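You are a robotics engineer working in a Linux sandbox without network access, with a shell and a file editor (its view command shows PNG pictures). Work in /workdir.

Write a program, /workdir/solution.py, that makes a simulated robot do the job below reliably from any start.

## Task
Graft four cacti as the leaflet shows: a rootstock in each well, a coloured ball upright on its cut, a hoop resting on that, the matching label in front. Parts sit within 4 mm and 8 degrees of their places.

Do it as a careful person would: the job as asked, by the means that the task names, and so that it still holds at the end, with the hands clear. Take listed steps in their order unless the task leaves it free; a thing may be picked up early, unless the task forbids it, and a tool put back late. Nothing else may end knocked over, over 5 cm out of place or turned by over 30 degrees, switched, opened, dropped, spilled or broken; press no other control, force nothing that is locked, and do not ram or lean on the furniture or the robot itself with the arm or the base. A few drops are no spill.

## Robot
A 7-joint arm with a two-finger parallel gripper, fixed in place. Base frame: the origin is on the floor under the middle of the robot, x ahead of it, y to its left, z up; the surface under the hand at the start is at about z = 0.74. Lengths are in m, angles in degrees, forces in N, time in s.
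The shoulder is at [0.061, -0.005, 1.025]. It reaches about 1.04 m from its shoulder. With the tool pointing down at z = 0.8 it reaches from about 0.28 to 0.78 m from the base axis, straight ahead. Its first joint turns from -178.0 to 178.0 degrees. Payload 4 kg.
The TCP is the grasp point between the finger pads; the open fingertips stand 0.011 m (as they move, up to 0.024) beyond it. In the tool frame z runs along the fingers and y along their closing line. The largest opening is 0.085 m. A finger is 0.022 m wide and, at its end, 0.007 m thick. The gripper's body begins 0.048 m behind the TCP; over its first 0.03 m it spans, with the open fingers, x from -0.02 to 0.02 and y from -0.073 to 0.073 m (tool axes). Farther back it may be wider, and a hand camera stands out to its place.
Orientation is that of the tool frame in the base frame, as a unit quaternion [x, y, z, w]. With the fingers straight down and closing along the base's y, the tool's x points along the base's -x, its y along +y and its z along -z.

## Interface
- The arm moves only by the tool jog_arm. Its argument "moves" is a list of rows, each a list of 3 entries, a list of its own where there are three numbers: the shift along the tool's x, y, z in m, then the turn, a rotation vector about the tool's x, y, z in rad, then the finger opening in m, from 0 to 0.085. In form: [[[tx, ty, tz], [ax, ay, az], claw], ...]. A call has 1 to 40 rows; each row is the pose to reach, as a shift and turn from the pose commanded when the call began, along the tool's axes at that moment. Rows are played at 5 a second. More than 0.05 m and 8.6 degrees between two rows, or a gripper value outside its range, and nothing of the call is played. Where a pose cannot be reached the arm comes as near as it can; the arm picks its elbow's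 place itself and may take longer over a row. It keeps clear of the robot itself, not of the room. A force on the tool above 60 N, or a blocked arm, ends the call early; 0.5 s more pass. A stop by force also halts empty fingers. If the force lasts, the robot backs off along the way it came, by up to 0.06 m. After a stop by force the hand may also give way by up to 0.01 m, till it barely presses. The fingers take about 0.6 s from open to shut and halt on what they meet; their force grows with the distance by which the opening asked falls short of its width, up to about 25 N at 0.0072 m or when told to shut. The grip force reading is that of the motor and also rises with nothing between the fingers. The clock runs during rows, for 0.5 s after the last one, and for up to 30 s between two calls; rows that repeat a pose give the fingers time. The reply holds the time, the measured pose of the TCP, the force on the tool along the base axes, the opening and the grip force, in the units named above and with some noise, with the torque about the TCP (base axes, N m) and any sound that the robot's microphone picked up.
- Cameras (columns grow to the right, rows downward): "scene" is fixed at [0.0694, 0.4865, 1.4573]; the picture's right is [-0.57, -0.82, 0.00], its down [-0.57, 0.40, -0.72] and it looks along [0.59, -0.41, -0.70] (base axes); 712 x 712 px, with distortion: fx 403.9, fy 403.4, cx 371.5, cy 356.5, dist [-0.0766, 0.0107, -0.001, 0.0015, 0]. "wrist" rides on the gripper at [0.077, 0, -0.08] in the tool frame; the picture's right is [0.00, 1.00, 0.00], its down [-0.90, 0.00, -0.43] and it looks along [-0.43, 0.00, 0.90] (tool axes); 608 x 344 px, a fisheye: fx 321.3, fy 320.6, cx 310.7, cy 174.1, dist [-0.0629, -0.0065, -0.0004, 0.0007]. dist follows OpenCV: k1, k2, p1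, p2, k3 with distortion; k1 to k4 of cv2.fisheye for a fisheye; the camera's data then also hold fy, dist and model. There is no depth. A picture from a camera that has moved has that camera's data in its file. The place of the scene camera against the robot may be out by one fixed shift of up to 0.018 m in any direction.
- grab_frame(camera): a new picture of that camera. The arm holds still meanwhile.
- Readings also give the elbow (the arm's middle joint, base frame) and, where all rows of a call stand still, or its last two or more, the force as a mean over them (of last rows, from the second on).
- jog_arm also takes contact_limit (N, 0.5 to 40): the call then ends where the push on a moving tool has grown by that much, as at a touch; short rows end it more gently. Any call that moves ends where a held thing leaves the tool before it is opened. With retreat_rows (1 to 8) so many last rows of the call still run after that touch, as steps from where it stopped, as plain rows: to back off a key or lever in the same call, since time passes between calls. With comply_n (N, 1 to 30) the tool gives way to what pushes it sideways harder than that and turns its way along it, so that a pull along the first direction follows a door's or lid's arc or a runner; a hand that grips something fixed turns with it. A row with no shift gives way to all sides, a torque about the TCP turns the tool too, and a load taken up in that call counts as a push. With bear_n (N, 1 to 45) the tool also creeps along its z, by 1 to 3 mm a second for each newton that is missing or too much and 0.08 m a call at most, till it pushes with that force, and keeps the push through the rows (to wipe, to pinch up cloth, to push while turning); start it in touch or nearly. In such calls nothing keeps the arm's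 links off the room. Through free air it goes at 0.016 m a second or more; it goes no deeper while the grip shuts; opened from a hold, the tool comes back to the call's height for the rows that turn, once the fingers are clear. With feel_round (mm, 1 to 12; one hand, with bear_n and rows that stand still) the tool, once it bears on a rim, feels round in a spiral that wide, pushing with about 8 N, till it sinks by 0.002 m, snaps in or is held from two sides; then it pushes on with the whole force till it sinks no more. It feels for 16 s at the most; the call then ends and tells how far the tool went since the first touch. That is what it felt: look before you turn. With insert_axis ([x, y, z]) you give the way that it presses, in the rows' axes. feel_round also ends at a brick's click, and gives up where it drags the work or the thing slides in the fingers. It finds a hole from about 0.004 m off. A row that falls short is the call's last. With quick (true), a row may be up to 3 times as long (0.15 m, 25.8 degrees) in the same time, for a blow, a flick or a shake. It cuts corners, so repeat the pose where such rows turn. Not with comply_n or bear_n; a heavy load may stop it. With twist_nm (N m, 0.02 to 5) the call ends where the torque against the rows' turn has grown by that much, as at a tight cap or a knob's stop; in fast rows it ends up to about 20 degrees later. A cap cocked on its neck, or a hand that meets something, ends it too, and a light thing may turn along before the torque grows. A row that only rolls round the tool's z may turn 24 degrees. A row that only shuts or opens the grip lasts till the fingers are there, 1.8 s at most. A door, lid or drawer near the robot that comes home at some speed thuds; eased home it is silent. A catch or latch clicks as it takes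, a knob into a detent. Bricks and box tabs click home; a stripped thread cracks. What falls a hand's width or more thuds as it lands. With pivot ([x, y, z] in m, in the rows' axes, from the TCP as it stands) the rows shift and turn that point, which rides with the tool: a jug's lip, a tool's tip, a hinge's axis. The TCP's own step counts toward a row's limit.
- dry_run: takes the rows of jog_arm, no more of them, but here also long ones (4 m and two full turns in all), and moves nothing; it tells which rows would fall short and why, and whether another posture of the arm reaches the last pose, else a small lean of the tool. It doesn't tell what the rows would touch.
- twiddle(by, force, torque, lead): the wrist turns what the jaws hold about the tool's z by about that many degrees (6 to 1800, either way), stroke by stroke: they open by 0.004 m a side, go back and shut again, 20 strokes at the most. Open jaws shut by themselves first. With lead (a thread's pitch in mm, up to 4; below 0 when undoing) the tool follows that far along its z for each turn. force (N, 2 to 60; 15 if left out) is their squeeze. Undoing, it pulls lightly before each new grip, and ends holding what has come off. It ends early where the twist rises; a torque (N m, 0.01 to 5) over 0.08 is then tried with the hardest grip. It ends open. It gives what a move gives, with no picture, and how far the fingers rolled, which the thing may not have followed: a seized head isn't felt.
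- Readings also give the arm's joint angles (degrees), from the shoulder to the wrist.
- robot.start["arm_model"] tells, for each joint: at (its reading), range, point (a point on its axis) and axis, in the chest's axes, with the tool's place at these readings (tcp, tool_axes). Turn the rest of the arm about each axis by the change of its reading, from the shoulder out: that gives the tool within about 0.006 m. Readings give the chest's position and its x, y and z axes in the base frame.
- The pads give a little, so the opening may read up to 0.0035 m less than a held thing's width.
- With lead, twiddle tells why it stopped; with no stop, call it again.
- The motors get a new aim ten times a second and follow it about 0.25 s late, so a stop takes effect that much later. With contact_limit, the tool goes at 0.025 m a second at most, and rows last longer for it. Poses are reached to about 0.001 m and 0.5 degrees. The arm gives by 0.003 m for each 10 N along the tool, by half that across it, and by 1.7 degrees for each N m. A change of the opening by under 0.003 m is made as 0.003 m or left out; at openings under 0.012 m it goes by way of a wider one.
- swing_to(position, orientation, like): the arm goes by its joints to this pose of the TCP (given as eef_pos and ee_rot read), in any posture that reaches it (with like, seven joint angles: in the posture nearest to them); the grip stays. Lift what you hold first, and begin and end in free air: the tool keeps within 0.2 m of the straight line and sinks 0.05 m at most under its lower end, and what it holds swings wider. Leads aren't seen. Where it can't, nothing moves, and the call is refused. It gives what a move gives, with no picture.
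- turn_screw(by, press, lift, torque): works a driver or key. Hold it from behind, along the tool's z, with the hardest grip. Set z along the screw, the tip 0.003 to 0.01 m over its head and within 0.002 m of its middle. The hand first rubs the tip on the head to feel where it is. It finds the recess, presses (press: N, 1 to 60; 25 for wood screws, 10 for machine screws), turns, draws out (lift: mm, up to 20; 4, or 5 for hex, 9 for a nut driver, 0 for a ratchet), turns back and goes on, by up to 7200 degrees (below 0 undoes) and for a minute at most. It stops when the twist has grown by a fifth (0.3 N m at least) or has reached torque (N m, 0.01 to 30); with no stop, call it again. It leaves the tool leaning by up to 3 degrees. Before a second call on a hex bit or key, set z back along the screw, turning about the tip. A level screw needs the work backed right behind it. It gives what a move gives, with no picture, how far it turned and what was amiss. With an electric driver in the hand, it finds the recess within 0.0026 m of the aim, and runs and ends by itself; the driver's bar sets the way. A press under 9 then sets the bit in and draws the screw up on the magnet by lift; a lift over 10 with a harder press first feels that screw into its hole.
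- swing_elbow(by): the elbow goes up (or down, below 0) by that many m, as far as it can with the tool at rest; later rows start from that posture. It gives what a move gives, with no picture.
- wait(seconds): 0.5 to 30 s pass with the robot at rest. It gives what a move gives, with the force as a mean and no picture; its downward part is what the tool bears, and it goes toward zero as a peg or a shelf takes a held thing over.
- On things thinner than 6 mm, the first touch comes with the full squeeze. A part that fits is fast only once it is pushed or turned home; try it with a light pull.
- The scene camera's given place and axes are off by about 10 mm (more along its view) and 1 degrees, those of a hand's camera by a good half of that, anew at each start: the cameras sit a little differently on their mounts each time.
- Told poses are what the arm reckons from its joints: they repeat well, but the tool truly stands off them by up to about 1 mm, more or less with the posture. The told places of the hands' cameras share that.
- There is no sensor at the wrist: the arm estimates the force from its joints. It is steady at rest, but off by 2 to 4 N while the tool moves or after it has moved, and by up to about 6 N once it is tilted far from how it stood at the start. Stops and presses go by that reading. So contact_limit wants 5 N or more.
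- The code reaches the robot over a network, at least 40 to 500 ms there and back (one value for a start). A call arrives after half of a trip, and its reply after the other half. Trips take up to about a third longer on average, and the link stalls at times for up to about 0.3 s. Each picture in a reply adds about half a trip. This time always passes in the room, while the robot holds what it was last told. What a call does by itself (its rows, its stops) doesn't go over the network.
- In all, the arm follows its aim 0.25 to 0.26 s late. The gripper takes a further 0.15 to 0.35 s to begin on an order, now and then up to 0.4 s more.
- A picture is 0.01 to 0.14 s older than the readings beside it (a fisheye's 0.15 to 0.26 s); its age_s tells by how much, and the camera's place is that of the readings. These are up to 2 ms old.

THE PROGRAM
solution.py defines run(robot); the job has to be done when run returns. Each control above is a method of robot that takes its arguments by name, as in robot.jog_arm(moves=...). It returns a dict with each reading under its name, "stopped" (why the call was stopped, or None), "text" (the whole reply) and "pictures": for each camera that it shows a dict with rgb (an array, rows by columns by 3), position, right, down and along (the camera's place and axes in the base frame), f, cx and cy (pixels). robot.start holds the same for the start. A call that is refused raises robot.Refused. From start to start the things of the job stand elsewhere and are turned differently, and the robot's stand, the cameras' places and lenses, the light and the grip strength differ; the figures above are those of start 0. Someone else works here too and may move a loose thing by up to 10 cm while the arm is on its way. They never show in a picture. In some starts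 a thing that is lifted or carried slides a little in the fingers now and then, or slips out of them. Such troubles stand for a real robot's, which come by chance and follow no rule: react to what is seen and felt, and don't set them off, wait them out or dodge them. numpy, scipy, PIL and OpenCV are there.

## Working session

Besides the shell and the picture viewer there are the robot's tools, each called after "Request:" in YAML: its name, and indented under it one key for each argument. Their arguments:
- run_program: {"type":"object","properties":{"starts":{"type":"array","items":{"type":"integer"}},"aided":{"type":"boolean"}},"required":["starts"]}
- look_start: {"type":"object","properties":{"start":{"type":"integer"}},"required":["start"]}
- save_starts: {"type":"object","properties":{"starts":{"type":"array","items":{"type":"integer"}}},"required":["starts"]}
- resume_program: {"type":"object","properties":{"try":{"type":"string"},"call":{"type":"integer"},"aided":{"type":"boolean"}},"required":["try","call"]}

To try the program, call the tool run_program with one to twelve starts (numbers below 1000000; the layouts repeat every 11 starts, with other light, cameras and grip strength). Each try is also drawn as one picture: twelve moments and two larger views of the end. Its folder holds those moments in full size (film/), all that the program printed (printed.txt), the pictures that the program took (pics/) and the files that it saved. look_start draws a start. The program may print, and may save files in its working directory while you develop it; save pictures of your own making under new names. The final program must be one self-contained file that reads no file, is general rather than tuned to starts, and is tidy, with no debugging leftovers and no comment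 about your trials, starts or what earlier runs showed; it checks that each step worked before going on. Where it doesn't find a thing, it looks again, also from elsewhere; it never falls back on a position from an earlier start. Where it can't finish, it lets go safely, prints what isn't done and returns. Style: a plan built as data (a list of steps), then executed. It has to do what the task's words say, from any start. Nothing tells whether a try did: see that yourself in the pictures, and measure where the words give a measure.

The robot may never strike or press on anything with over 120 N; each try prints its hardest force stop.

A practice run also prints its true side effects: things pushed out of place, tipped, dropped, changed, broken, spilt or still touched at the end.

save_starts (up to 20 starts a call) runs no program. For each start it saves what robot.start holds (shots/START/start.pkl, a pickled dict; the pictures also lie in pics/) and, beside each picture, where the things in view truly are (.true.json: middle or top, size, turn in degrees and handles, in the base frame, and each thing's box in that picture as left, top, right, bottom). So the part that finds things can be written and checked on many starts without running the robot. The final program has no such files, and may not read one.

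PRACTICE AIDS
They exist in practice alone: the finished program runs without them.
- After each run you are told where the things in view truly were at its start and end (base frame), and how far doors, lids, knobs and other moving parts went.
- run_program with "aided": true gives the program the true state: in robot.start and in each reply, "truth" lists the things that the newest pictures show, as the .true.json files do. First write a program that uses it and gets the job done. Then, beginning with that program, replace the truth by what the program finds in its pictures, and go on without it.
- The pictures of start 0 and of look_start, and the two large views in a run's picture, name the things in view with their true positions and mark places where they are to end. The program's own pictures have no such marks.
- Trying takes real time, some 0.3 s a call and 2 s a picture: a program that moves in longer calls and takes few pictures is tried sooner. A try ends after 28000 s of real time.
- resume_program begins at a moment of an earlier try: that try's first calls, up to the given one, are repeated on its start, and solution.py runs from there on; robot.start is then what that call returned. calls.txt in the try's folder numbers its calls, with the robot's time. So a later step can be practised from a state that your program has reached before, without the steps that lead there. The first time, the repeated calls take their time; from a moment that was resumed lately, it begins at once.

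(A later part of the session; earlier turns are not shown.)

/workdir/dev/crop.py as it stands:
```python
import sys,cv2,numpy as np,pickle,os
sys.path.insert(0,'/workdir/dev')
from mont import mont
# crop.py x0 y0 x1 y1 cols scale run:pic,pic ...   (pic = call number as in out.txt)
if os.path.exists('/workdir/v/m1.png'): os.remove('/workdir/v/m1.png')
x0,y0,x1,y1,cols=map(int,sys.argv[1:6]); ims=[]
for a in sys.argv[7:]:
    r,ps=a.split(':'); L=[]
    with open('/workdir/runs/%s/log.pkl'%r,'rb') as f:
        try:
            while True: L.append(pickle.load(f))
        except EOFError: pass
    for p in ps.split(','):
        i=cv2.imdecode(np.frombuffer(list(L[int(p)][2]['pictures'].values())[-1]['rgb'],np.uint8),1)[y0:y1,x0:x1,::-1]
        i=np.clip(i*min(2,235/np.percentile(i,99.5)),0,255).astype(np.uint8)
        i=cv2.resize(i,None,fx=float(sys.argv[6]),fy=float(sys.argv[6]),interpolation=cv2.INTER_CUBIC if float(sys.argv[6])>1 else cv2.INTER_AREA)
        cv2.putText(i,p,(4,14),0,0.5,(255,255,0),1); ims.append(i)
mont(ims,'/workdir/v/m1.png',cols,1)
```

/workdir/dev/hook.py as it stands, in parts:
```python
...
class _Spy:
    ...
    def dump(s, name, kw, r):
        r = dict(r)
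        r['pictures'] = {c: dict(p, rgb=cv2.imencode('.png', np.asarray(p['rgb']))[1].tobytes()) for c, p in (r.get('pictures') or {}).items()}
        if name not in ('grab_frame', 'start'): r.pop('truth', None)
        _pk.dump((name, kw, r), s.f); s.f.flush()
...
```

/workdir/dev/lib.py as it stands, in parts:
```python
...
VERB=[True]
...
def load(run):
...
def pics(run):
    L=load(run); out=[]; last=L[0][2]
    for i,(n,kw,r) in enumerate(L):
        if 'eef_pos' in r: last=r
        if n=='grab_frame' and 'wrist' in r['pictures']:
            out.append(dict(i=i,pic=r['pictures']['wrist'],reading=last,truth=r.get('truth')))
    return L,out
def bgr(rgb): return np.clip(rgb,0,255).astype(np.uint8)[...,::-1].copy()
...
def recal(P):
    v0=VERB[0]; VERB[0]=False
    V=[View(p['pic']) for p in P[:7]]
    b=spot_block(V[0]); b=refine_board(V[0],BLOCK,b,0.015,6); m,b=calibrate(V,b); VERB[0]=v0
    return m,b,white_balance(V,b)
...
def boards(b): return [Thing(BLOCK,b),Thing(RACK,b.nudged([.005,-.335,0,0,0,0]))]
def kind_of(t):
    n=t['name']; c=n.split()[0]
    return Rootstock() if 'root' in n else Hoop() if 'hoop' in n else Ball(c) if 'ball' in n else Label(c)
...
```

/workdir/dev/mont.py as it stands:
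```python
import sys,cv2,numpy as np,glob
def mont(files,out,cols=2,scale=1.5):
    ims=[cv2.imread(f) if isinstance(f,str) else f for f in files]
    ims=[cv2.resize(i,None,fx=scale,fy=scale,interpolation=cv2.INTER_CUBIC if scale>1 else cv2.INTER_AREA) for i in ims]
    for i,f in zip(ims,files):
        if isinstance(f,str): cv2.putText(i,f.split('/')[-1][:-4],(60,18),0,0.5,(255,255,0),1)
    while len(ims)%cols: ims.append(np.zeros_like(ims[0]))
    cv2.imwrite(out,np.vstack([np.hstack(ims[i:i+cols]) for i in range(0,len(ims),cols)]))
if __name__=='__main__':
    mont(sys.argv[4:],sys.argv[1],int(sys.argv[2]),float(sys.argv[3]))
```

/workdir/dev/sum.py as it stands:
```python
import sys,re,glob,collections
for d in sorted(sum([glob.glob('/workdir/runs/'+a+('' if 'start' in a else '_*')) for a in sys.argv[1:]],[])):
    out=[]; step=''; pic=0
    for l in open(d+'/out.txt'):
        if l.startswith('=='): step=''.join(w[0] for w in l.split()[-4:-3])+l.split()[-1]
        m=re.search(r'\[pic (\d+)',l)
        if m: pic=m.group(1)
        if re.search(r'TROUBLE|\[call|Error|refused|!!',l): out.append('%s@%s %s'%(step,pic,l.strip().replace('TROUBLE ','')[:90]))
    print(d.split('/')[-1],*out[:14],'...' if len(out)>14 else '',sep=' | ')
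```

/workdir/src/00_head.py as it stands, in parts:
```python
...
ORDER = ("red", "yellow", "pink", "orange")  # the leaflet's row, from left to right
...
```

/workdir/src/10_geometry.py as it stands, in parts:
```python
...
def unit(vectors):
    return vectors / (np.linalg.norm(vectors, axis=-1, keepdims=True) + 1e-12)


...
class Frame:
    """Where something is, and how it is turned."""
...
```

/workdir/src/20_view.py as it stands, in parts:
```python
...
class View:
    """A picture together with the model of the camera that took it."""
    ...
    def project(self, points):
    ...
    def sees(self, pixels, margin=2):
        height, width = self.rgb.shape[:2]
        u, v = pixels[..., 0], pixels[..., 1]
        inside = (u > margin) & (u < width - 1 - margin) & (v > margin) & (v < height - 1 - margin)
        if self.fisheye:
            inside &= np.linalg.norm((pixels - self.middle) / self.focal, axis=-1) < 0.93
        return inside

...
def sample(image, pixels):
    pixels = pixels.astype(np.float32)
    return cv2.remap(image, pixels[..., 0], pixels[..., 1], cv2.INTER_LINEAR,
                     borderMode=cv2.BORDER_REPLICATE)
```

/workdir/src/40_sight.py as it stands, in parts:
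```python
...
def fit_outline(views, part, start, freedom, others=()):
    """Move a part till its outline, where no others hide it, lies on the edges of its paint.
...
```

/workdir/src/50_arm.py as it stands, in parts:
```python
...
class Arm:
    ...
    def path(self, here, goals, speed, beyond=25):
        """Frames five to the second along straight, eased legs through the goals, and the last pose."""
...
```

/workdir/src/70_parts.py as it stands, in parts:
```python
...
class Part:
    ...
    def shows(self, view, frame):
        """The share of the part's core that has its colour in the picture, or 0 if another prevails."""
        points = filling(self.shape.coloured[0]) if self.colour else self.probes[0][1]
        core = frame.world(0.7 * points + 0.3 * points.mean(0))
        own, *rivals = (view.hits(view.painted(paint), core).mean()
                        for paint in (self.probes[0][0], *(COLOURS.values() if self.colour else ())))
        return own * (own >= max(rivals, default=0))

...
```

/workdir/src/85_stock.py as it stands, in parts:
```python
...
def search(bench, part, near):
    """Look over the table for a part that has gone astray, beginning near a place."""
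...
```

Request:
run_program:
  starts: [122,110,137,112]
  aided: true

```text
start 122: the program ran to its end; ended at 1049 s after 491 calls; force stops 0; side effects: none; picture: runs/016_start122/film.png
truly, at the start (base frame, m): potted rootstock middle [0.683, -0.02, 0.785], turned 15.0 degrees; red cactus ball middle [0.474, 0.1, 0.753], turned -82.0 degrees; grafting hoop middle [0.577, -0.455, 0.812], turned -1.0 degrees; red plant label middle [0.486, -0.501, 0.782], turned -91.0 degrees; potted rootstock middle [0.582, 0.05, 0.785], turned -82.0 degrees; yellow cactus ball middle [0.414, -0.012, 0.753], turned -102.0 degrees; grafting hoop middle [0.576, -0.504, 0.812], turned -1.0 degrees; yellow plant label middle [0.484, -0.601, 0.782], turned -91.0 degrees; potted rootstock middle [0.772, 0.04, 0.785], turned -104.0 degrees; pink cactus ball middle [0.56, 0.2, 0.753], turned 105.0 degrees; grafting hoop middle [0.575, -0.554, 0.812], turned -1.0 degrees; pink plant label middle [0.487, -0.451, 0.782], turned -91.0 degrees; potted rootstock middle [0.69, 0.11, 0.785], turned -77.0 degrees; orange cactus ball middle [0.587, 0.127, 0.753], turned -53.0 degrees; grafting hoop middle [0.574, -0.604, 0.812], turned -1.0 degrees; orange plant label middle [0.485, -0.551, 0.782], turned -91.0 degrees
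truly, at the end (base frame, m): potted rootstock middle [0.575, -0.312, 0.795], turned 14.0 degrees; red cactus ball middle [0.58, -0.072, 0.853], turned -98.0 degrees; grafting hoop middle [0.581, -0.073, 0.818], turned -1.0 degrees; red plant label middle [0.514, -0.071, 0.788], turned -91.0 degrees; potted rootstock middle [0.576, -0.233, 0.795], turned -118.0 degrees; yellow cactus ball middle [0.579, -0.151, 0.853], turned -51.0 degrees; grafting hoop middle [0.579, -0.153, 0.818], turned -1.0 degrees; yellow plant label middle [0.512, -0.152, 0.788], turned -91.0 degrees; potted rootstock middle [0.579, -0.152, 0.795], turned -119.0 degrees; pink cactus ball middle [0.576, -0.233, 0.853], turned 58.0 degrees; grafting hoop middle [0.577, -0.234, 0.818], turned -1.0 degrees; pink plant label middle [0.511, -0.231, 0.788], turned -91.0 degrees; potted rootstock middle [0.58, -0.073, 0.795], turned -93.0 degrees; orange cactus ball middle [0.574, -0.313, 0.853], turned -82.0 degrees; grafting hoop middle [0.576, -0.313, 0.818], turned -1.0 degrees; orange plant label middle [0.51, -0.311, 0.788], turned -91.0 degrees
Trouble with the rootstock at well 3: it slipped out of the fingers.
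Trouble with the yellow ball at well 2: it slipped out of the fingers.
Trouble with the orange ball at well 4: it slipped out of the fingers.
Trouble with the hoop at well 4: it slipped out of the fingers.
All four cacti are grafted.

start 110: the program ran to its end; ended at 1432 s after 633 calls; force stops 0; side effects: none; picture: runs/016_start110/film.png
truly, at the start (base frame, m): potted rootstock middle [0.776, -0.052, 0.785], turned -69.0 degrees; red cactus ball middle [0.553, 0.107, 0.753], turned -122.0 degrees; grafting hoop middle [0.553, -0.415, 0.812], turned -13.0 degrees; red plant label middle [0.455, -0.442, 0.782], turned -103.0 degrees; potted rootstock middle [0.714, 0.206, 0.785], turned -80.0 degrees; yellow cactus ball middle [0.619, 0.06, 0.753], turned -114.0 degrees; grafting hoop middle [0.542, -0.464, 0.812], turned -13.0 degrees; yellow plant label middle [0.432, -0.539, 0.782], turned -103.0 degrees; potted rootstock middle [0.782, 0.088, 0.785], turned -95.0 degrees; pink cactus ball middle [0.577, 0.167, 0.753], turned -79.0 degrees; grafting hoop middle [0.53, -0.513, 0.812], turned -13.0 degrees; pink plant label middle [0.466, -0.393, 0.782], turned -103.0 degrees; potted rootstock middle [0.842, 0.152, 0.785], turned -110.0 degrees; orange cactus ball middle [0.538, 0.05, 0.753], turned -127.0 degrees; grafting hoop middle [0.519, -0.561, 0.812], turned -13.0 degrees; orange plant label middle [0.443, -0.49, 0.782], turned -103.0 degrees
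truly, at the end (base frame, m): potted rootstock middle [0.581, -0.276, 0.795], turned -97.0 degrees; red cactus ball middle [0.635, -0.043, 0.853], turned -134.0 degrees; grafting hoop middle [0.634, -0.043, 0.818], turned -13.0 degrees; red plant label middle [0.57, -0.027, 0.788], turned -103.0 degrees; potted rootstock middle [0.617, -0.12, 0.795], turned -109.0 degrees; yellow cactus ball middle [0.617, -0.12, 0.853], turned 68.0 degrees; grafting hoop middle [0.598, -0.199, 0.818], turned 167.0 degrees; yellow plant label middle [0.551, -0.105, 0.788], turned -103.0 degrees; potted rootstock middle [0.599, -0.2, 0.795], turned -89.0 degrees; pink cactus ball middle [0.599, -0.199, 0.853], turned 56.0 degrees; grafting hoop middle [0.581, -0.277, 0.818], turned -13.0 degrees; pink plant label middle [0.534, -0.183, 0.788], turned -103.0 degrees; potted rootstock middle [0.635, -0.042, 0.795], turned -169.0 degrees; orange cactus ball middle [0.58, -0.276, 0.853], turned -170.0 degrees; grafting hoop middle [0.617, -0.12, 0.818], turned -13.0 degrees; orange plant label middle [0.516, -0.261, 0.788], turned -103.0 degrees
Trouble with the red ball at well 1: it slipped out of the fingers.
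Trouble with the pink ball at well 3: it slipped out of the fingers.
Trouble with the pink ball at well 3: it slipped out of the fingers.
Trouble with the hoop at well 2: it slipped out of the fingers.
Trouble with the hoop at well 2: it slipped out of the fingers.
Trouble with the hoop at well 3: the fingers did not close on it.
All four cacti are grafted.

start 137: the program ran to its end; ended at 1095 s after 495 calls; force stops 0; side effects: none; picture: runs/016_start137/film.png
truly, at the start (base frame, m): potted rootstock middle [0.613, 0.084, 0.785], turned -21.0 degrees; red cactus ball middle [0.419, 0.072, 0.753], turned -95.0 degrees; grafting hoop middle [0.577, -0.434, 0.812], turned 0.0 degrees; red plant label middle [0.487, -0.482, 0.782], turned -90.0 degrees; potted rootstock middle [0.591, 0.221, 0.785], turned -91.0 degrees; yellow cactus ball middle [0.386, -0.022, 0.753], turned 22.0 degrees; grafting hoop middle [0.577, -0.484, 0.812], turned 0.0 degrees; yellow plant label middle [0.487, -0.582, 0.782], turned -90.0 degrees; potted rootstock middle [0.69, 0.069, 0.785], turned -99.0 degrees; pink cactus ball middle [0.597, 0.297, 0.753], turned -86.0 degrees; grafting hoop middle [0.577, -0.534, 0.812], turned 0.0 degrees; pink plant label middle [0.487, -0.432, 0.782], turned -90.0 degrees; potted rootstock middle [0.712, 0.215, 0.785], turned -110.0 degrees; orange cactus ball middle [0.53, 0.158, 0.753], turned -102.0 degrees; grafting hoop middle [0.577, -0.584, 0.812], turned 0.0 degrees; orange plant label middle [0.487, -0.532, 0.782], turned -90.0 degrees
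truly, at the end (base frame, m): potted rootstock middle [0.573, -0.292, 0.795], turned -66.0 degrees; red cactus ball middle [0.572, -0.053, 0.853], turned -110.0 degrees; grafting hoop middle [0.572, -0.052, 0.818], turned 0.0 degrees; red plant label middle [0.506, -0.052, 0.788], turned -90.0 degrees; potted rootstock middle [0.572, -0.132, 0.795], turned -121.0 degrees; yellow cactus ball middle [0.572, -0.131, 0.853], turned 10.0 degrees; grafting hoop middle [0.572, -0.132, 0.818], turned 0.0 degrees; yellow plant label middle [0.506, -0.132, 0.788], turned -90.0 degrees; potted rootstock middle [0.573, -0.212, 0.795], turned -130.0 degrees; pink cactus ball middle [0.572, -0.212, 0.853], turned -147.0 degrees; grafting hoop middle [0.572, -0.212, 0.818], turned 0.0 degrees; pink plant label middle [0.506, -0.212, 0.788], turned -90.0 degrees; potted rootstock middle [0.571, -0.051, 0.795], turned -140.0 degrees; orange cactus ball middle [0.572, -0.292, 0.853], turned -147.0 degrees; grafting hoop middle [0.572, -0.292, 0.818], turned 0.0 degrees; orange plant label middle [0.506, -0.292, 0.788], turned 90.0 degrees
Trouble with the yellow ball at well 2: it slipped out of the fingers.
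Trouble with the yellow label at well 2: it slipped out of the fingers.
Trouble with the orange label at well 4: it slipped out of the fingers.
All four cacti are grafted.

start 112: the program ran to its end; ended at 1517 s after 697 calls; force stops 0; side effects: none; picture: runs/016_start112/film.png
truly, at the start (base frame, m): potted rootstock middle [0.632, -0.327, 0.785], turned 116.0 degrees; red cactus ball middle [0.574, -0.196, 0.753], turned 39.0 degrees; grafting hoop middle [0.198, -0.622, 0.812], turned -54.0 degrees; red plant label middle [0.107, -0.577, 0.782], turned -144.0 degrees; potted rootstock middle [0.705, -0.297, 0.785], turned -130.0 degrees; yellow cactus ball middle [0.392, -0.263, 0.753], turned -132.0 degrees; grafting hoop middle [0.158, -0.652, 0.812], turned -54.0 degrees; yellow plant label middle [0.025, -0.636, 0.782], turned -144.0 degrees; potted rootstock middle [0.718, -0.447, 0.785], turned -142.0 degrees; pink cactus ball middle [0.664, -0.202, 0.753], turned -143.0 degrees; grafting hoop middle [0.117, -0.681, 0.812], turned -54.0 degrees; pink plant label middle [0.147, -0.548, 0.782], turned -144.0 degrees; potted rootstock middle [0.773, -0.361, 0.785], turned 113.0 degrees; orange cactus ball middle [0.523, -0.262, 0.753], turned -146.0 degrees; grafting hoop middle [0.076, -0.71, 0.812], turned -54.0 degrees; orange plant label middle [0.066, -0.606, 0.782], turned -144.0 degrees
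truly, at the end (base frame, m): potted rootstock middle [0.311, -0.535, 0.795], turned 77.0 degrees; red cactus ball middle [0.506, -0.395, 0.853], turned 14.0 degrees; grafting hoop middle [0.505, -0.396, 0.818], turned -54.0 degrees; red plant label middle [0.466, -0.342, 0.788], turned -144.0 degrees; potted rootstock middle [0.439, -0.443, 0.795], turned 120.0 degrees; yellow cactus ball middle [0.44, -0.442, 0.853], turned 120.0 degrees; grafting hoop middle [0.44, -0.442, 0.818], turned -54.0 degrees; yellow plant label middle [0.402, -0.388, 0.788], turned -144.0 degrees; potted rootstock middle [0.375, -0.488, 0.795], turned -121.0 degrees; pink cactus ball middle [0.375, -0.489, 0.853], turned -115.0 degrees; grafting hoop middle [0.375, -0.489, 0.818], turned -54.0 degrees; pink plant label middle [0.337, -0.435, 0.788], turned -144.0 degrees; potted rootstock middle [0.505, -0.395, 0.795], turned 66.0 degrees; orange cactus ball middle [0.31, -0.535, 0.853], turned 174.0 degrees; grafting hoop middle [0.31, -0.536, 0.818], turned -54.0 degrees; orange plant label middle [0.272, -0.482, 0.788], turned -144.0 degrees
Trouble with the rootstock at well 2: it slipped out of the fingers.
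Trouble with the rootstock at well 1: it slipped out of the fingers.
Trouble with the yellow ball at well 2: it slipped out of the fingers.
Trouble with the yellow ball at well 2: it slipped out of the fingers.
Trouble with the pink ball at well 3: it slipped out of the fingers.
Trouble with the yellow label at well 2: it slipped out of the fingers.
Trouble with the yellow label at well 2: the fingers did not close on it.
Trouble with the yellow label at well 2: the fingers did not close on it.
All four cacti are grafted.
```

```bash
cd /workdir && python3 dev/sum.py 016 | cut -c1-900; grep "pic" runs/016_start137/out.txt | tail -1; python3 dev/crop.py 180 20 520 100 1 3.5 016_start137:$(grep "pic" runs/016_start137/out.txt | tail -2 | head -1| tr -dc 0-9) 016_start122:$(grep "pic" runs/016_start122/out.txt | tail -2 | head -1| tr -dc 0-9)
```

```text
016_start110 | b1@113 !! DROP red ball 3 F(0.5173 0.0927 0.7962 y-82.3 l180.0) | b1@113 it slipped out of the fingers | b1@124 !! missing red ball | b3@190 !! DROP pink ball 25 F(0.5552 -0.1874 0.8787 y-113.2 l180.0) | b3@190 it slipped out of the fingers | b3@201 !! missing pink ball | b3@224 !! DROP pink ball 15 F(0.5002 -0.1746 0.8787 y-113.5 l180.0) | b3@224 [call 226] thud None | b3@224 it slipped out of the fingers | b3@235 !! missing pink ball | h2@318 !! DROP hoop 18 F(0.4159 -0.2242 0.9356 y166.8 l170.0) | h2@318 it slipped out of the fingers | h2@331 !! missing hoop | h2@350 [call 354] None stopped in row 8: the held thing left the tool; the commanded pose is now  | ...
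016_start112 | @34 !! missing yellow ball | r2@112 [call 114] None stopped in row 10: the held thing left the tool; the commanded pose is now | r2@112 it slipped out of the fingers | r2@123 !! missing rootstock | r1@166 !! DROP rootstock 14 F(0.5060 -0.3920 0.8488 y-104.2 l160.0) | r1@166 it slipped out of the fingers | b2@204 !! DROP yellow ball 10 F(0.3925 -0.3751 0.8787 y-134.2 l180.0) | b2@204 [call 206] thud None | b2@204 it slipped out of the fingers | b2@215 !! missing yellow ball | b2@241 !! DROP yellow ball 15 F(0.3724 -0.3425 0.8803 y-133.3 l170.0) | b2@241 [call 243] thud None | b2@241 it slipped out of the fingers | b2@252 !! missing yellow ball | ...
016_start122 | r3@50 !! DROP rootstock 8 F(0.5782 -0.1794 0.8483 y-105.2 l180.0) | r3@50 it slipped out of the fingers | r3@61 !! missing rootstock | b2@168 !! DROP yellow ball 15 F(0.5531 -0.1512 0.8787 y-105.9 l180.0) | b2@168 it slipped out of the fingers | b2@179 !! missing yellow ball | b4@244 !! DROP orange ball 26 F(0.4306 -0.3014 0.8769 y-125.1 l180.0) | b4@244 [call 246] thud None | b4@244 it slipped out of the fingers | b4@255 !! missing orange ball | h1@301 !! missed [ 0.736 -1.065 25.91 ] [-0.7, -0.8, 0.0] | h4@370 !! DROP hoop 1 F(0.5402 -0.6014 0.9148 y179.1 l152.0) | h4@370 it slipped out of the fingers | 
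016_start137 | @33 !! missing yellow ball | b2@160 !! DROP yellow ball 0 F(0.3856 -0.0221 0.7787 y-90.0 l180.0) | b2@160 it slipped out of the fingers | b2@170 !! missing yellow ball | l2@361 !! DROP yellow label 2 F(0.4866 -0.5620 0.8611 y90.0 l161.0) | l2@361 it slipped out of the fingers | l4@422 !! DROP orange label 3 F(0.4267 -0.5041 0.8613 y90.0 l161.0) | l4@422 it slipped out of the fingers | l4@437 !! missing orange label | 
  [pic 495]
```

View /workdir/v/m1.png

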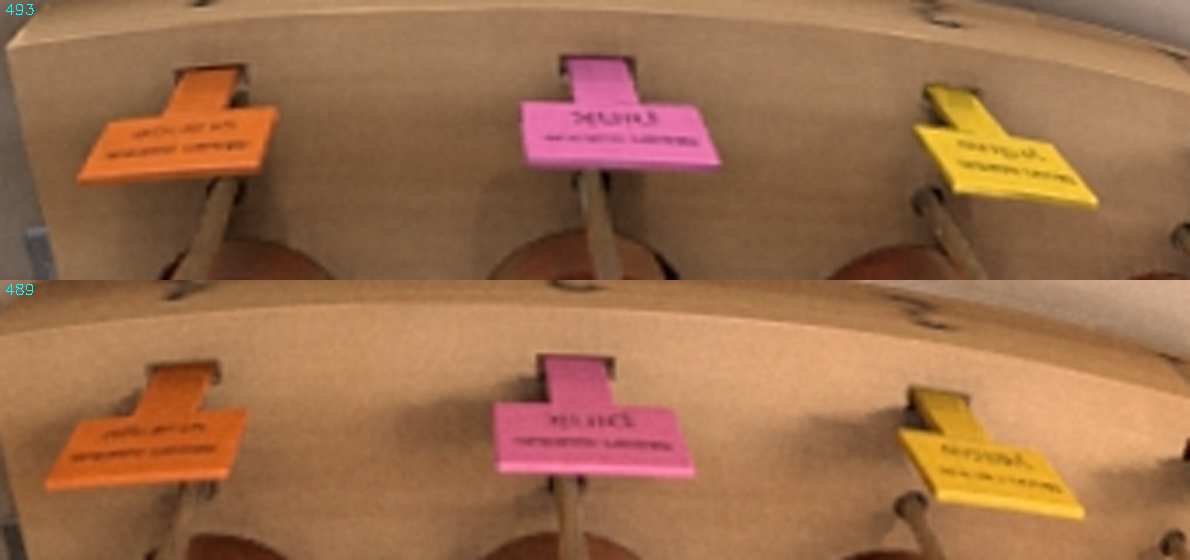

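```bash
cd /workdir && export OMP_NUM_THREADS=1 && cat > dev/judge.py <<'E'
import sys,glob,pickle,re,numpy as np
for d in sorted(sum([glob.glob('/workdir/runs/'+a+('' if 'start' in a else '_*')) for a in sys.argv[1:]],[])):
    T=[]
    with open(d+'/log.pkl','rb') as f:
        try:
            while True:
                n,kw,r=pickle.load(f)
                if r.get('truth'): T.append(r['truth'])
        except EOFError: pass
    m=re.search(r'calib .* F\((\S+) (\S+) \S+ y(\S+)',open(d+'/out.txt').read()); x,y,a=map(float,m.groups()); c,s=np.cos(np.radians(a)),np.sin(np.radians(a))
    things=[t for tt in T[-3:] for t in tt]; out=[]; ok=True
    for name,px,z in (('root',0,.795),('%s cactus',0,.853),('hoop',0,.818),('%s plant',-.066,.788)):
        es=[];ts=[]
        for w,col in enumerate(('red','yellow','pink','orange')):
            py=.12-.08*w; g=np.array([x+c*px-s*py,y+s*px+c*py,z]); nm=name%col if '%' in name else name
            t=min([t for t in things if nm in t['name']] or [dict(centre=[0,0,0],tilt=0)],key=lambda t:np.linalg.norm(t['centre']-g)); es.append(np.linalg.norm(t['centre']-g)*1000); ts.append(t['tilt'])
        out.append('%s %.1fmm %d°'%(name[-5:],max(es),max(ts))); ok&=max(es)<4 and max(ts)<8
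    print(d.split('/')[-1],'OK ' if ok else 'BAD',*out,sep=' | ')
E
python3 dev/judge.py 013 016
cat > dev/sum.py <<'E'
import sys,re,glob,collections
for d in sorted(sum([glob.glob('/workdir/runs/'+a+('' if 'start' in a else '_*')) for a in sys.argv[1:]],[])):
    out=[]; step=''; pic=0; last=''
    for l in open(d+'/out.txt'):
        if l.startswith('=='): step=''.join(w[0] for w in l.split()[-4:-3])+l.split()[-1]
        m=re.search(r'\[pic (\d+)',l)
        if m: pic=m.group(1)
        s=None
        if 'DROP' in l: s='DROP'
        elif 'left the tool' in l: s='LEFT'
        elif 'examined' in l:
            m=re.search(r'examined (.*?) \[.*?\] (?:None|F\(.* l(\S+)\) (?:TRUE-est \[(.*?)\] .*tilt (\d+))?)',l)
            s='ex:%s '%m.group(1).split()[-1]+('none' if not m.group(2) else 'l%.0f/%s e%.0f'%(float(m.group(2)),m.group(4),sum(float(x)**2 for x in (m.group(3) or '999').split())**.5))
        elif 'slipped out' in l or '!! missing' in l or 'thud' in l: pass
        elif '!! missed' in l: s='miss%.0f'%float(re.search(r'(\S+) *\]',l).group(1))
        elif re.search(r'TROUBLE|\[call|Error|refused|!!|no way',l): s=l.strip().replace('TROUBLE ','').split('F(')[0][:44]
        if s: out.append((s if last==(step,pic) else '%s@%s %s'%(step,pic,s))); last=(step,pic)
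    print(d.split('/')[-1],*out[:30],'...' if len(out)>30 else '',sep=' | ')
E
python3 dev/sum.py 016; python3 - <<'E'
import pickle,numpy as np
L=pickle.load(open('/workdir/dev/layouts.pkl','rb'))
k=list(L)[0] if isinstance(L,dict) else 0
print(type(L),str(L[k])[:300])
E
```

```text
013_start1 | OK  | root 1.2mm 0° | actus 1.1mm 0° | hoop 1.1mm 0° | plant 1.7mm 3°
013_start5 | OK  | root 2.1mm 0° | actus 0.8mm 0° | hoop 1.3mm 0° | plant 0.8mm 1°
013_start7 | OK  | root 2.2mm 0° | actus 1.0mm 0° | hoop 0.9mm 0° | plant 1.1mm 3°
013_start9 | BAD | root 80.7mm 0° | actus 151.0mm 0° | hoop 80.9mm 0° | plant 430.9mm 0°
016_start110 | BAD | root 2.6mm 0° | actus 1.6mm 180° | hoop 1.9mm 0° | plant 1.3mm 4°
016_start112 | OK  | root 2.0mm 0° | actus 0.8mm 0° | hoop 1.2mm 0° | plant 1.0mm 0°
016_start122 | OK  | root 1.9mm 0° | actus 2.5mm 0° | hoop 2.4mm 1° | plant 1.5mm 0°
016_start137 | OK  | root 1.4mm 0° | actus 1.4mm 0° | hoop 0.5mm 0° | plant 0.5mm 0°
016_start110 | b1@113 DROP | b1@141 ex:ball l2/0 e1 | b3@190 DROP | b3@218 ex:ball l8/180 e1 | b3@224 DROP | b3@252 ex:ball l8/180 e1 | h2@318 DROP | h2@348 ex:hoop l89/90 e1 | h2@350 LEFT | h2@380 ex:hoop l89/90 e1 | h3@410 miss52 | h3@417 the fingers did not close on it | h3@439 ex:hoop l89/91 e2 | h3@449 miss27 | h3@456 miss26 | miss26 | miss25 | miss26 | 
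016_start112 | @63 ex:ball l5/0 e1 | r2@112 LEFT | r2@139 ex:rootstock l5/6 e1 | r1@166 DROP | b2@204 DROP | b2@234 ex:ball l6/0 e1 | b2@241 DROP | b2@271 ex:ball l4/0 e1 | b3@299 DROP | b3@326 ex:ball l6/0 e1 | l2@479 LEFT | l2@510 ex:label l90/90 e0 | no way yellow label  | l2@512 the fingers did not close on it | l2@541 ex:label l90/90 e0 | no way yellow label  | l2@543 the fingers did not close on it | l2@572 ex:label l90/90 e0 | l3@572 no way yellow label  | l3@609 ex:label l90/90 e0 | 
016_start122 | r3@50 DROP | r3@78 ex:rootstock l2/0 e2 | b2@168 DROP | b2@196 ex:ball l4/0 e1 | b4@244 DROP | b4@271 ex:ball l2/0 e1 | h1@301 miss26 | h4@370 DROP | 
016_start137 | @49 ex:ball l2/0 e1 | b2@160 DROP | b2@186 ex:ball l4/0 e1 | l2@361 DROP | l4@422 DROP | l4@452 ex:label l90/90 e0 | 
<class 'dict'> (array([ 0.60664975, -0.15823056,  0.        ]), np.float64(-13.024291726559294), [{'name': 'potted rootstock', 'centre': [0.776, -0.052, 0.785], 'size': [0.05, 0.05, 0.09], 'yaw': -69.0, 'tilt': 0, 'foot_top_z': [0.74, 0.83], 'box': [377, 293, 395, 326]}, {'name': 'red cactus ball', 'centre': [0.55
```

```bash
cd /workdir && export OMP_NUM_THREADS=1 && python3 dev/exam.py ball 016_start110; grep -B4 "examined pink ball" runs/016_start110/out.txt | cut -c1-200
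```

```text
016_start110@141 red ball sup 0.93 lean 3 | true at [-0.142  0.246  0.753] tilt 0 err [ 0.4 -0.4 -0.1]
016_start110@218 pink ball sup 0.85 lean 8 | true at [-0.12  -0.04   0.753] tilt 180 err [ 0.3 -0.3 -0.7]
016_start110@252 pink ball sup 0.87 lean 6 | true at [-0.122 -0.039  0.753] tilt 180 err [-0.2 -0.6 -1. ]
  [pic 218]
   fit pink ball 5 F(0.4811 -0.1687 0.7531 y-25.1 l95.2) 0.8267 moved [ 0.337 -1.014 -2.454] TRUE-est [0.8 0.5 0.1] yaw -78.0 tilt 180
   fits [(F(0.4806 -0.1695 0.7517 y-64.6 l7.6), np.float64(0.85))]
   fit pink ball 5 F(0.4806 -0.1695 0.7517 y-64.6 l7.6) 0.85 moved [ 0.    -0.    -0.002] TRUE-est [ 0.3 -0.3 -0.7] yaw -78.0 tilt 180
  examined pink ball [ 0.488 -0.164  0.77 ] F(0.4806 -0.1695 0.7517 y-64.6 l7.6) TRUE-est [ 0.3 -0.3 -0.7] yaw -78.0 tilt 180
--
  [pic 252]
   fit pink ball 5 F(0.4794 -0.1685 0.7540 y-86.7 l134.0) 0.8567 moved [ 1.611  0.288 -1.023] TRUE-est [-0.8 -0.8  0.4] yaw -15.0 tilt 180
   fits [(F(0.4800 -0.1683 0.7521 y-34.2 l8.3), np.float64(0.87))]
   fit pink ball 5 F(0.4800 -0.1683 0.7521 y-34.2 l8.3) 0.87 moved [ 0. -0. -0.] TRUE-est [-0.2 -0.6 -1. ] yaw -15.0 tilt 180
  examined pink ball [ 0.477 -0.165  0.77 ] F(0.4800 -0.1683 0.7521 y-34.2 l8.3) TRUE-est [-0.2 -0.6 -1. ] yaw -15.0 tilt 180
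```

View /workdir/v/m1.png

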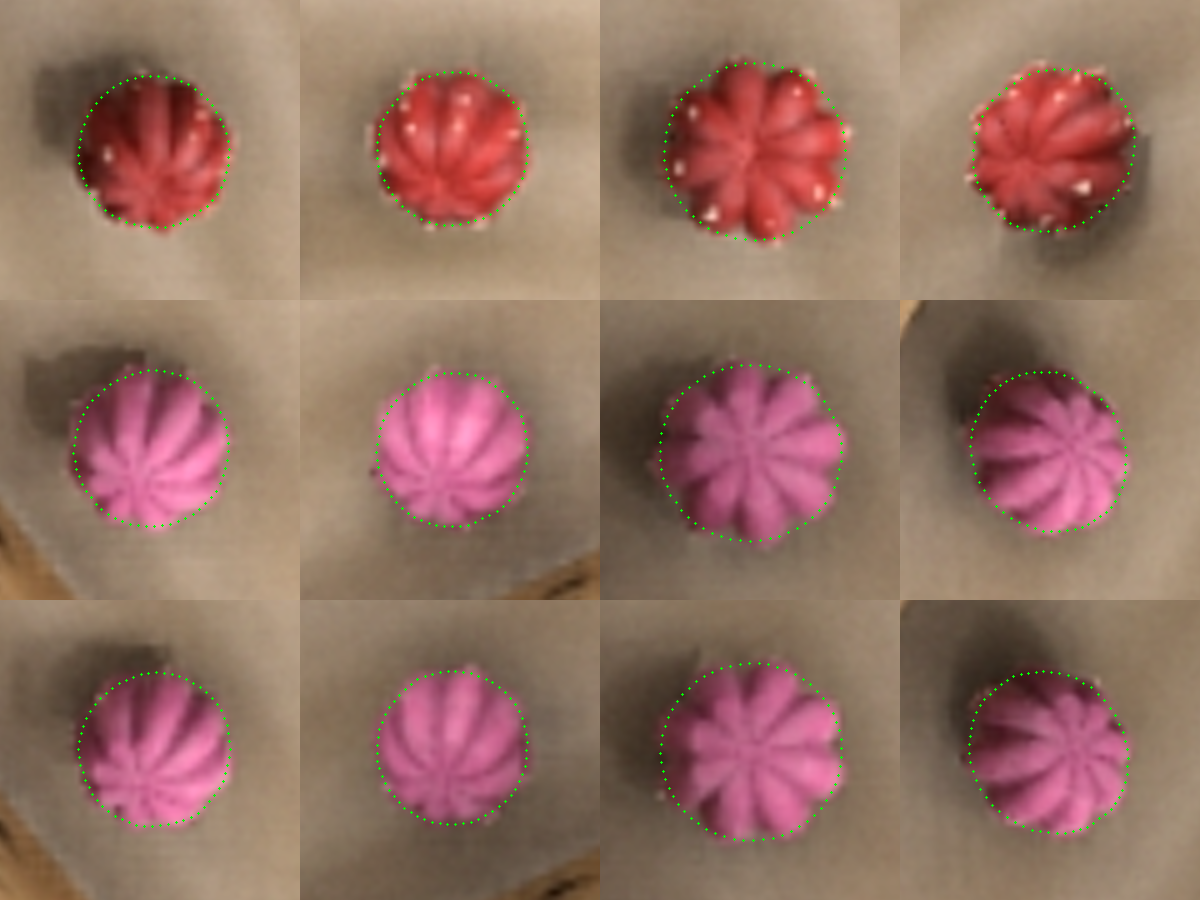

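```bash
cd /workdir && export OMP_NUM_THREADS=1 && cat > dev/tmp2.py <<'E'
exec(open('/workdir/dev/lib.py').read()); VERB[0]=False
import multiprocessing as mp
def job(run):
    L,P=pics(run); m,b,bal=recal(P); B=boards(b); out=[]
    for p in P[7:]:
        v=None
        for t in p['truth']:
            k=kind_of(t)
            if not isinstance(k,Ball) or t['centre'][2]>.76: continue
            c=np.array(t['centre']); d=np.linalg.norm(c-p['pic']['position'])
            if d>0.33 or p['reading']['opening']<.035: continue
            v=v or View(p['pic'],m,bal,B); f=Frame(c-[0,0,.002],np.eye(3))
            if k.shows(v,f)<0.6 or not v.sees(v.project(c),40): continue
            f,s=fit_outline([v],k,f,(.003,.003,0,0,0,0))
            if s>.7:
                x,y=np.round(v.project(c)).astype(int); x0,y0=max(x-60,0),max(y-60,0)
                pic=dict(p['pic'],rgb=p['pic']['rgb'][y0:y+60,x0:x+60].copy(),cx=p['pic']['cx']-x0,cy=p['pic']['cy']-y0)
                out.append(dict(run=run,i=p['i'],pic=pic,m=m,bal=bal,c=f.place+[0,0,.002],yaw=t['yaw'],tilt=t['tilt'],colour=k.colour,d=d))
    return out
runs=sorted(os.path.basename(d) for a in ('010','011','013','016') for d in glob.glob('/workdir/runs/'+a+'_*'))
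with mp.Pool(2) as pool: R=sum(pool.map(job,runs),[])
pickle.dump(R,open('/tmp/balls.pkl','wb')); print(len(R),[(r['run'],r['i'],r['tilt'],round(r['d'],2)) for r in R if r['tilt']>5][:30])
lat,lon=np.radians(np.mgrid[90:-50:-1,0:360]); ims=[]
for col in ORDER:
    S=0;W=0
    for r in R:
        if r['colour']!=col or r['tilt']>3 or r['d']>.2: continue
        v=View(r['pic'],r['m'],r['bal']); l=lon+np.radians(r['yaw']); n=np.stack([np.cos(lat)*np.cos(l),np.cos(lat)*np.sin(l),np.sin(lat)],-1)
        w=np.clip(n@unit(v.place-r['c'])-.2,0,1)[...,None]; S=S+w*sample(v.rgb,v.project(r['c']+n*[.015,.015,.0135])); W=W+w
    ims.append(cv2.resize(bgr(S/(W+1e-9)),None,fx=1.6,fy=1.6))
mont(ims,'/workdir/v/m1.png',2,1)
E
python3 dev/tmp2.py | sed 's/np.float64//g'
```

```text
1093 [('016_start110', 206, 180, (0.31)), ('016_start110', 209, 180, (0.32)), ('016_start110', 212, 180, (0.27)), ('016_start110', 215, 180, (0.3)), ('016_start110', 218, 180, (0.3)), ('016_start110', 220, 180, (0.17)), ('016_start110', 237, 180, (0.29)), ('016_start110', 240, 180, (0.32)), ('016_start110', 243, 180, (0.32)), ('016_start110', 246, 180, (0.27)), ('016_start110', 249, 180, (0.3)), ('016_start110', 252, 180, (0.29)), ('016_start110', 254, 180, (0.17))]
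```

View /workdir/v/m1.png

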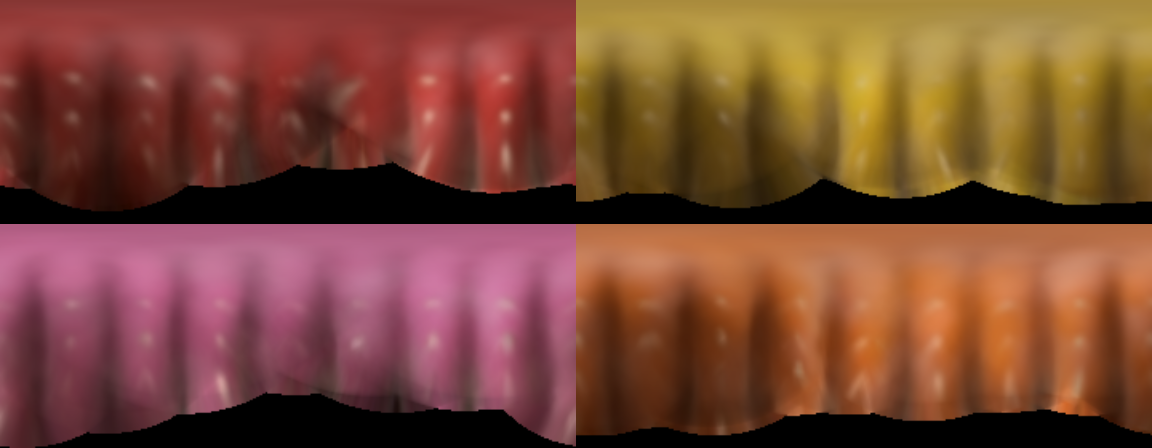

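```bash
cd /workdir && export OMP_NUM_THREADS=1 && cat > dev/tmp2.py <<'E'
exec(open('/workdir/dev/lib.py').read()); VERB[0]=False
import collections
R=pickle.load(open('/tmp/balls.pkl','rb'))
def dots(view,paint,middle,mode):
    scale=view.focal[0]/np.linalg.norm(view.place-middle)
    light={0:np.log(view.rgb.min(-1)+30),1:np.log(view.rgb[...,1:].mean(-1)+30),2:np.log(view.rgb.min(-1)+30)-np.log(view.rgb[...,0]+30)}[mode]
    s=max(0.7,0.0006*scale); g=cv2.GaussianBlur(light,(0,0),s)
    xx,yy,xy=(cv2.Sobel(g,-1,a,b,ksize=3)/4 for a,b in((2,0),(0,2),(1,1)))
    return np.maximum(-(xx+yy)/2-np.hypot((xx-yy)/2,xy),0)*s*s
def ring(G,lat0,mode):
    lat,lon=np.radians(np.mgrid[lat0-6:lat0+7:3,0:360:5]); S=0;W=0
    n=np.stack([np.cos(lat)*np.cos(lon),np.cos(lat)*np.sin(lon),np.sin(lat)],-1)
    for r in G:
        v=View(r['pic'],r['m'],r['bal']); d=cv2.dilate(dots(v,None,r['c'],mode),np.ones((2,2)))
        w=n@unit(v.place-r['c'])>.6; S=S+w*sample(d,v.project(r['c']+n*[.015,.015,.0135])); W=W+w
    return 1000*(S.reshape(5,8,9).sum(1)/(W.reshape(5,8,9).sum(1)+1)).max()
for name,lo,hi,k in(('near',0,.2,1),('far',.24,.33,4)):
  for mode in (0,1,2):
    out=[]
    for col in ORDER:
        G=collections.defaultdict(list)
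        for r in R:
            if r['colour']==col and lo<r['d']<hi: G[r['run'],r['yaw'],r['tilt'],r['i'] if k==1 else 0].append(r)
        a=[ring(g[:5],40,mode) for kk,g in G.items() if len(g)>=k and kk[2]<3]; b=[ring(g[:5],58,mode) for kk,g in G.items() if len(g)>=k and kk[2]<3]; c=[round(ring(g[:5],40,mode),1) for kk,g in G.items() if len(g)>=k and kk[2]>170]
        out.append('%s(%d) +%.1f/%.1f -%.1f/%.1f %s'%(col[0],len(a),np.percentile(a,5),np.median(a),np.median(b),np.percentile(b,95),c or ''))
    print(name,mode,*out)
E
python3 dev/tmp2.py | sed 's/np.float64//g'
```

```text
near 0 r(40) +45.5/54.9 -12.1/16.5  y(63) +26.9/44.8 -12.3/17.2  p(29) +17.9/28.1 -7.5/12.8 [(5.6), (6.2)] o(66) +31.3/44.7 -11.2/18.2 
near 1 r(40) +47.4/57.0 -11.4/16.0  y(63) +12.0/25.1 -7.7/10.5  p(29) +12.7/21.1 -6.8/11.4 [(5.1), (5.4)] o(66) +24.5/34.3 -8.3/14.1 
near 2 r(40) +26.2/34.4 -6.3/9.8  y(63) +22.2/37.1 -8.0/12.4  p(29) +10.5/18.1 -3.0/9.0 [(3.8), (2.1)] o(66) +23.6/34.9 -7.5/15.9 
far 0 r(21) +25.7/38.0 -8.7/16.3  y(20) +10.7/19.8 -11.3/18.9  p(10) +6.4/14.1 -6.2/9.6 [(4.0), (5.6)] o(24) +11.7/20.6 -10.4/13.2 
far 1 r(21) +24.7/37.7 -8.5/15.9  y(20) +5.9/11.9 -7.1/11.3  p(10) +5.3/11.5 -6.4/8.4 [(4.1), (5.4)] o(24) +9.9/16.2 -8.1/9.6 
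far 2 r(21) +10.8/18.7 -4.6/13.5  y(20) +6.6/12.8 -7.7/18.0  p(10) +3.0/7.8 -3.5/7.6 [(2.0), (1.5)] o(24) +6.7/12.8 -6.1/12.9 
```

```bash
cd /workdir && export OMP_NUM_THREADS=1 && cat > dev/tmp2.py <<'E'
exec(open('/workdir/dev/lib.py').read()); VERB[0]=False
R=[r for r in pickle.load(open('/tmp/balls.pkl','rb')) if r['tilt']<3 and r['d']<.28]
def dots(view,middle):
    s=max(0.7,0.0006*view.focal[0]/np.linalg.norm(view.place-middle)); g=cv2.GaussianBlur(np.log(view.rgb.min(-1)+30),(0,0),s)
    xx,yy,xy=(cv2.Sobel(g,-1,a,b,ksize=3)/4 for a,b in((2,0),(0,2),(1,1)))
    return np.maximum(-(xx+yy)/2-np.hypot((xx-yy)/2,xy),0)*s*s
z,rad=np.mgrid[-.008:.014:.00025,.008:.019:.00025]; S=0;W=0
for r in R:
    v=View(r['pic'],r['m'],r['bal']); d=dots(v,r['c'])
    for a in np.radians(r['yaw']+np.arange(0,360,45)):
        p=np.stack([rad*np.cos(a),rad*np.sin(a),z],-1); w=unit(p)@unit(v.place-r['c'])>.1; S=S+w*sample(d,v.project(r['c']+p)); W=W+w
M=np.float32(S/(W+20)); pk=(M==cv2.dilate(M,np.ones((9,9))))&(M>.008)
print([(round(a*1000,1),round(b*1000,1),round(float(c)*1000)) for a,b,c in zip(z[pk],rad[pk],M[pk])])
E
python3 dev/tmp2.py | sed 's/np.float64//g'
```

```text
[((-5.0), (16.0), 16), ((0.5), (16.5), 23), ((5.5), (15.2), 30), ((10.2), (12.2), 30)]
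```

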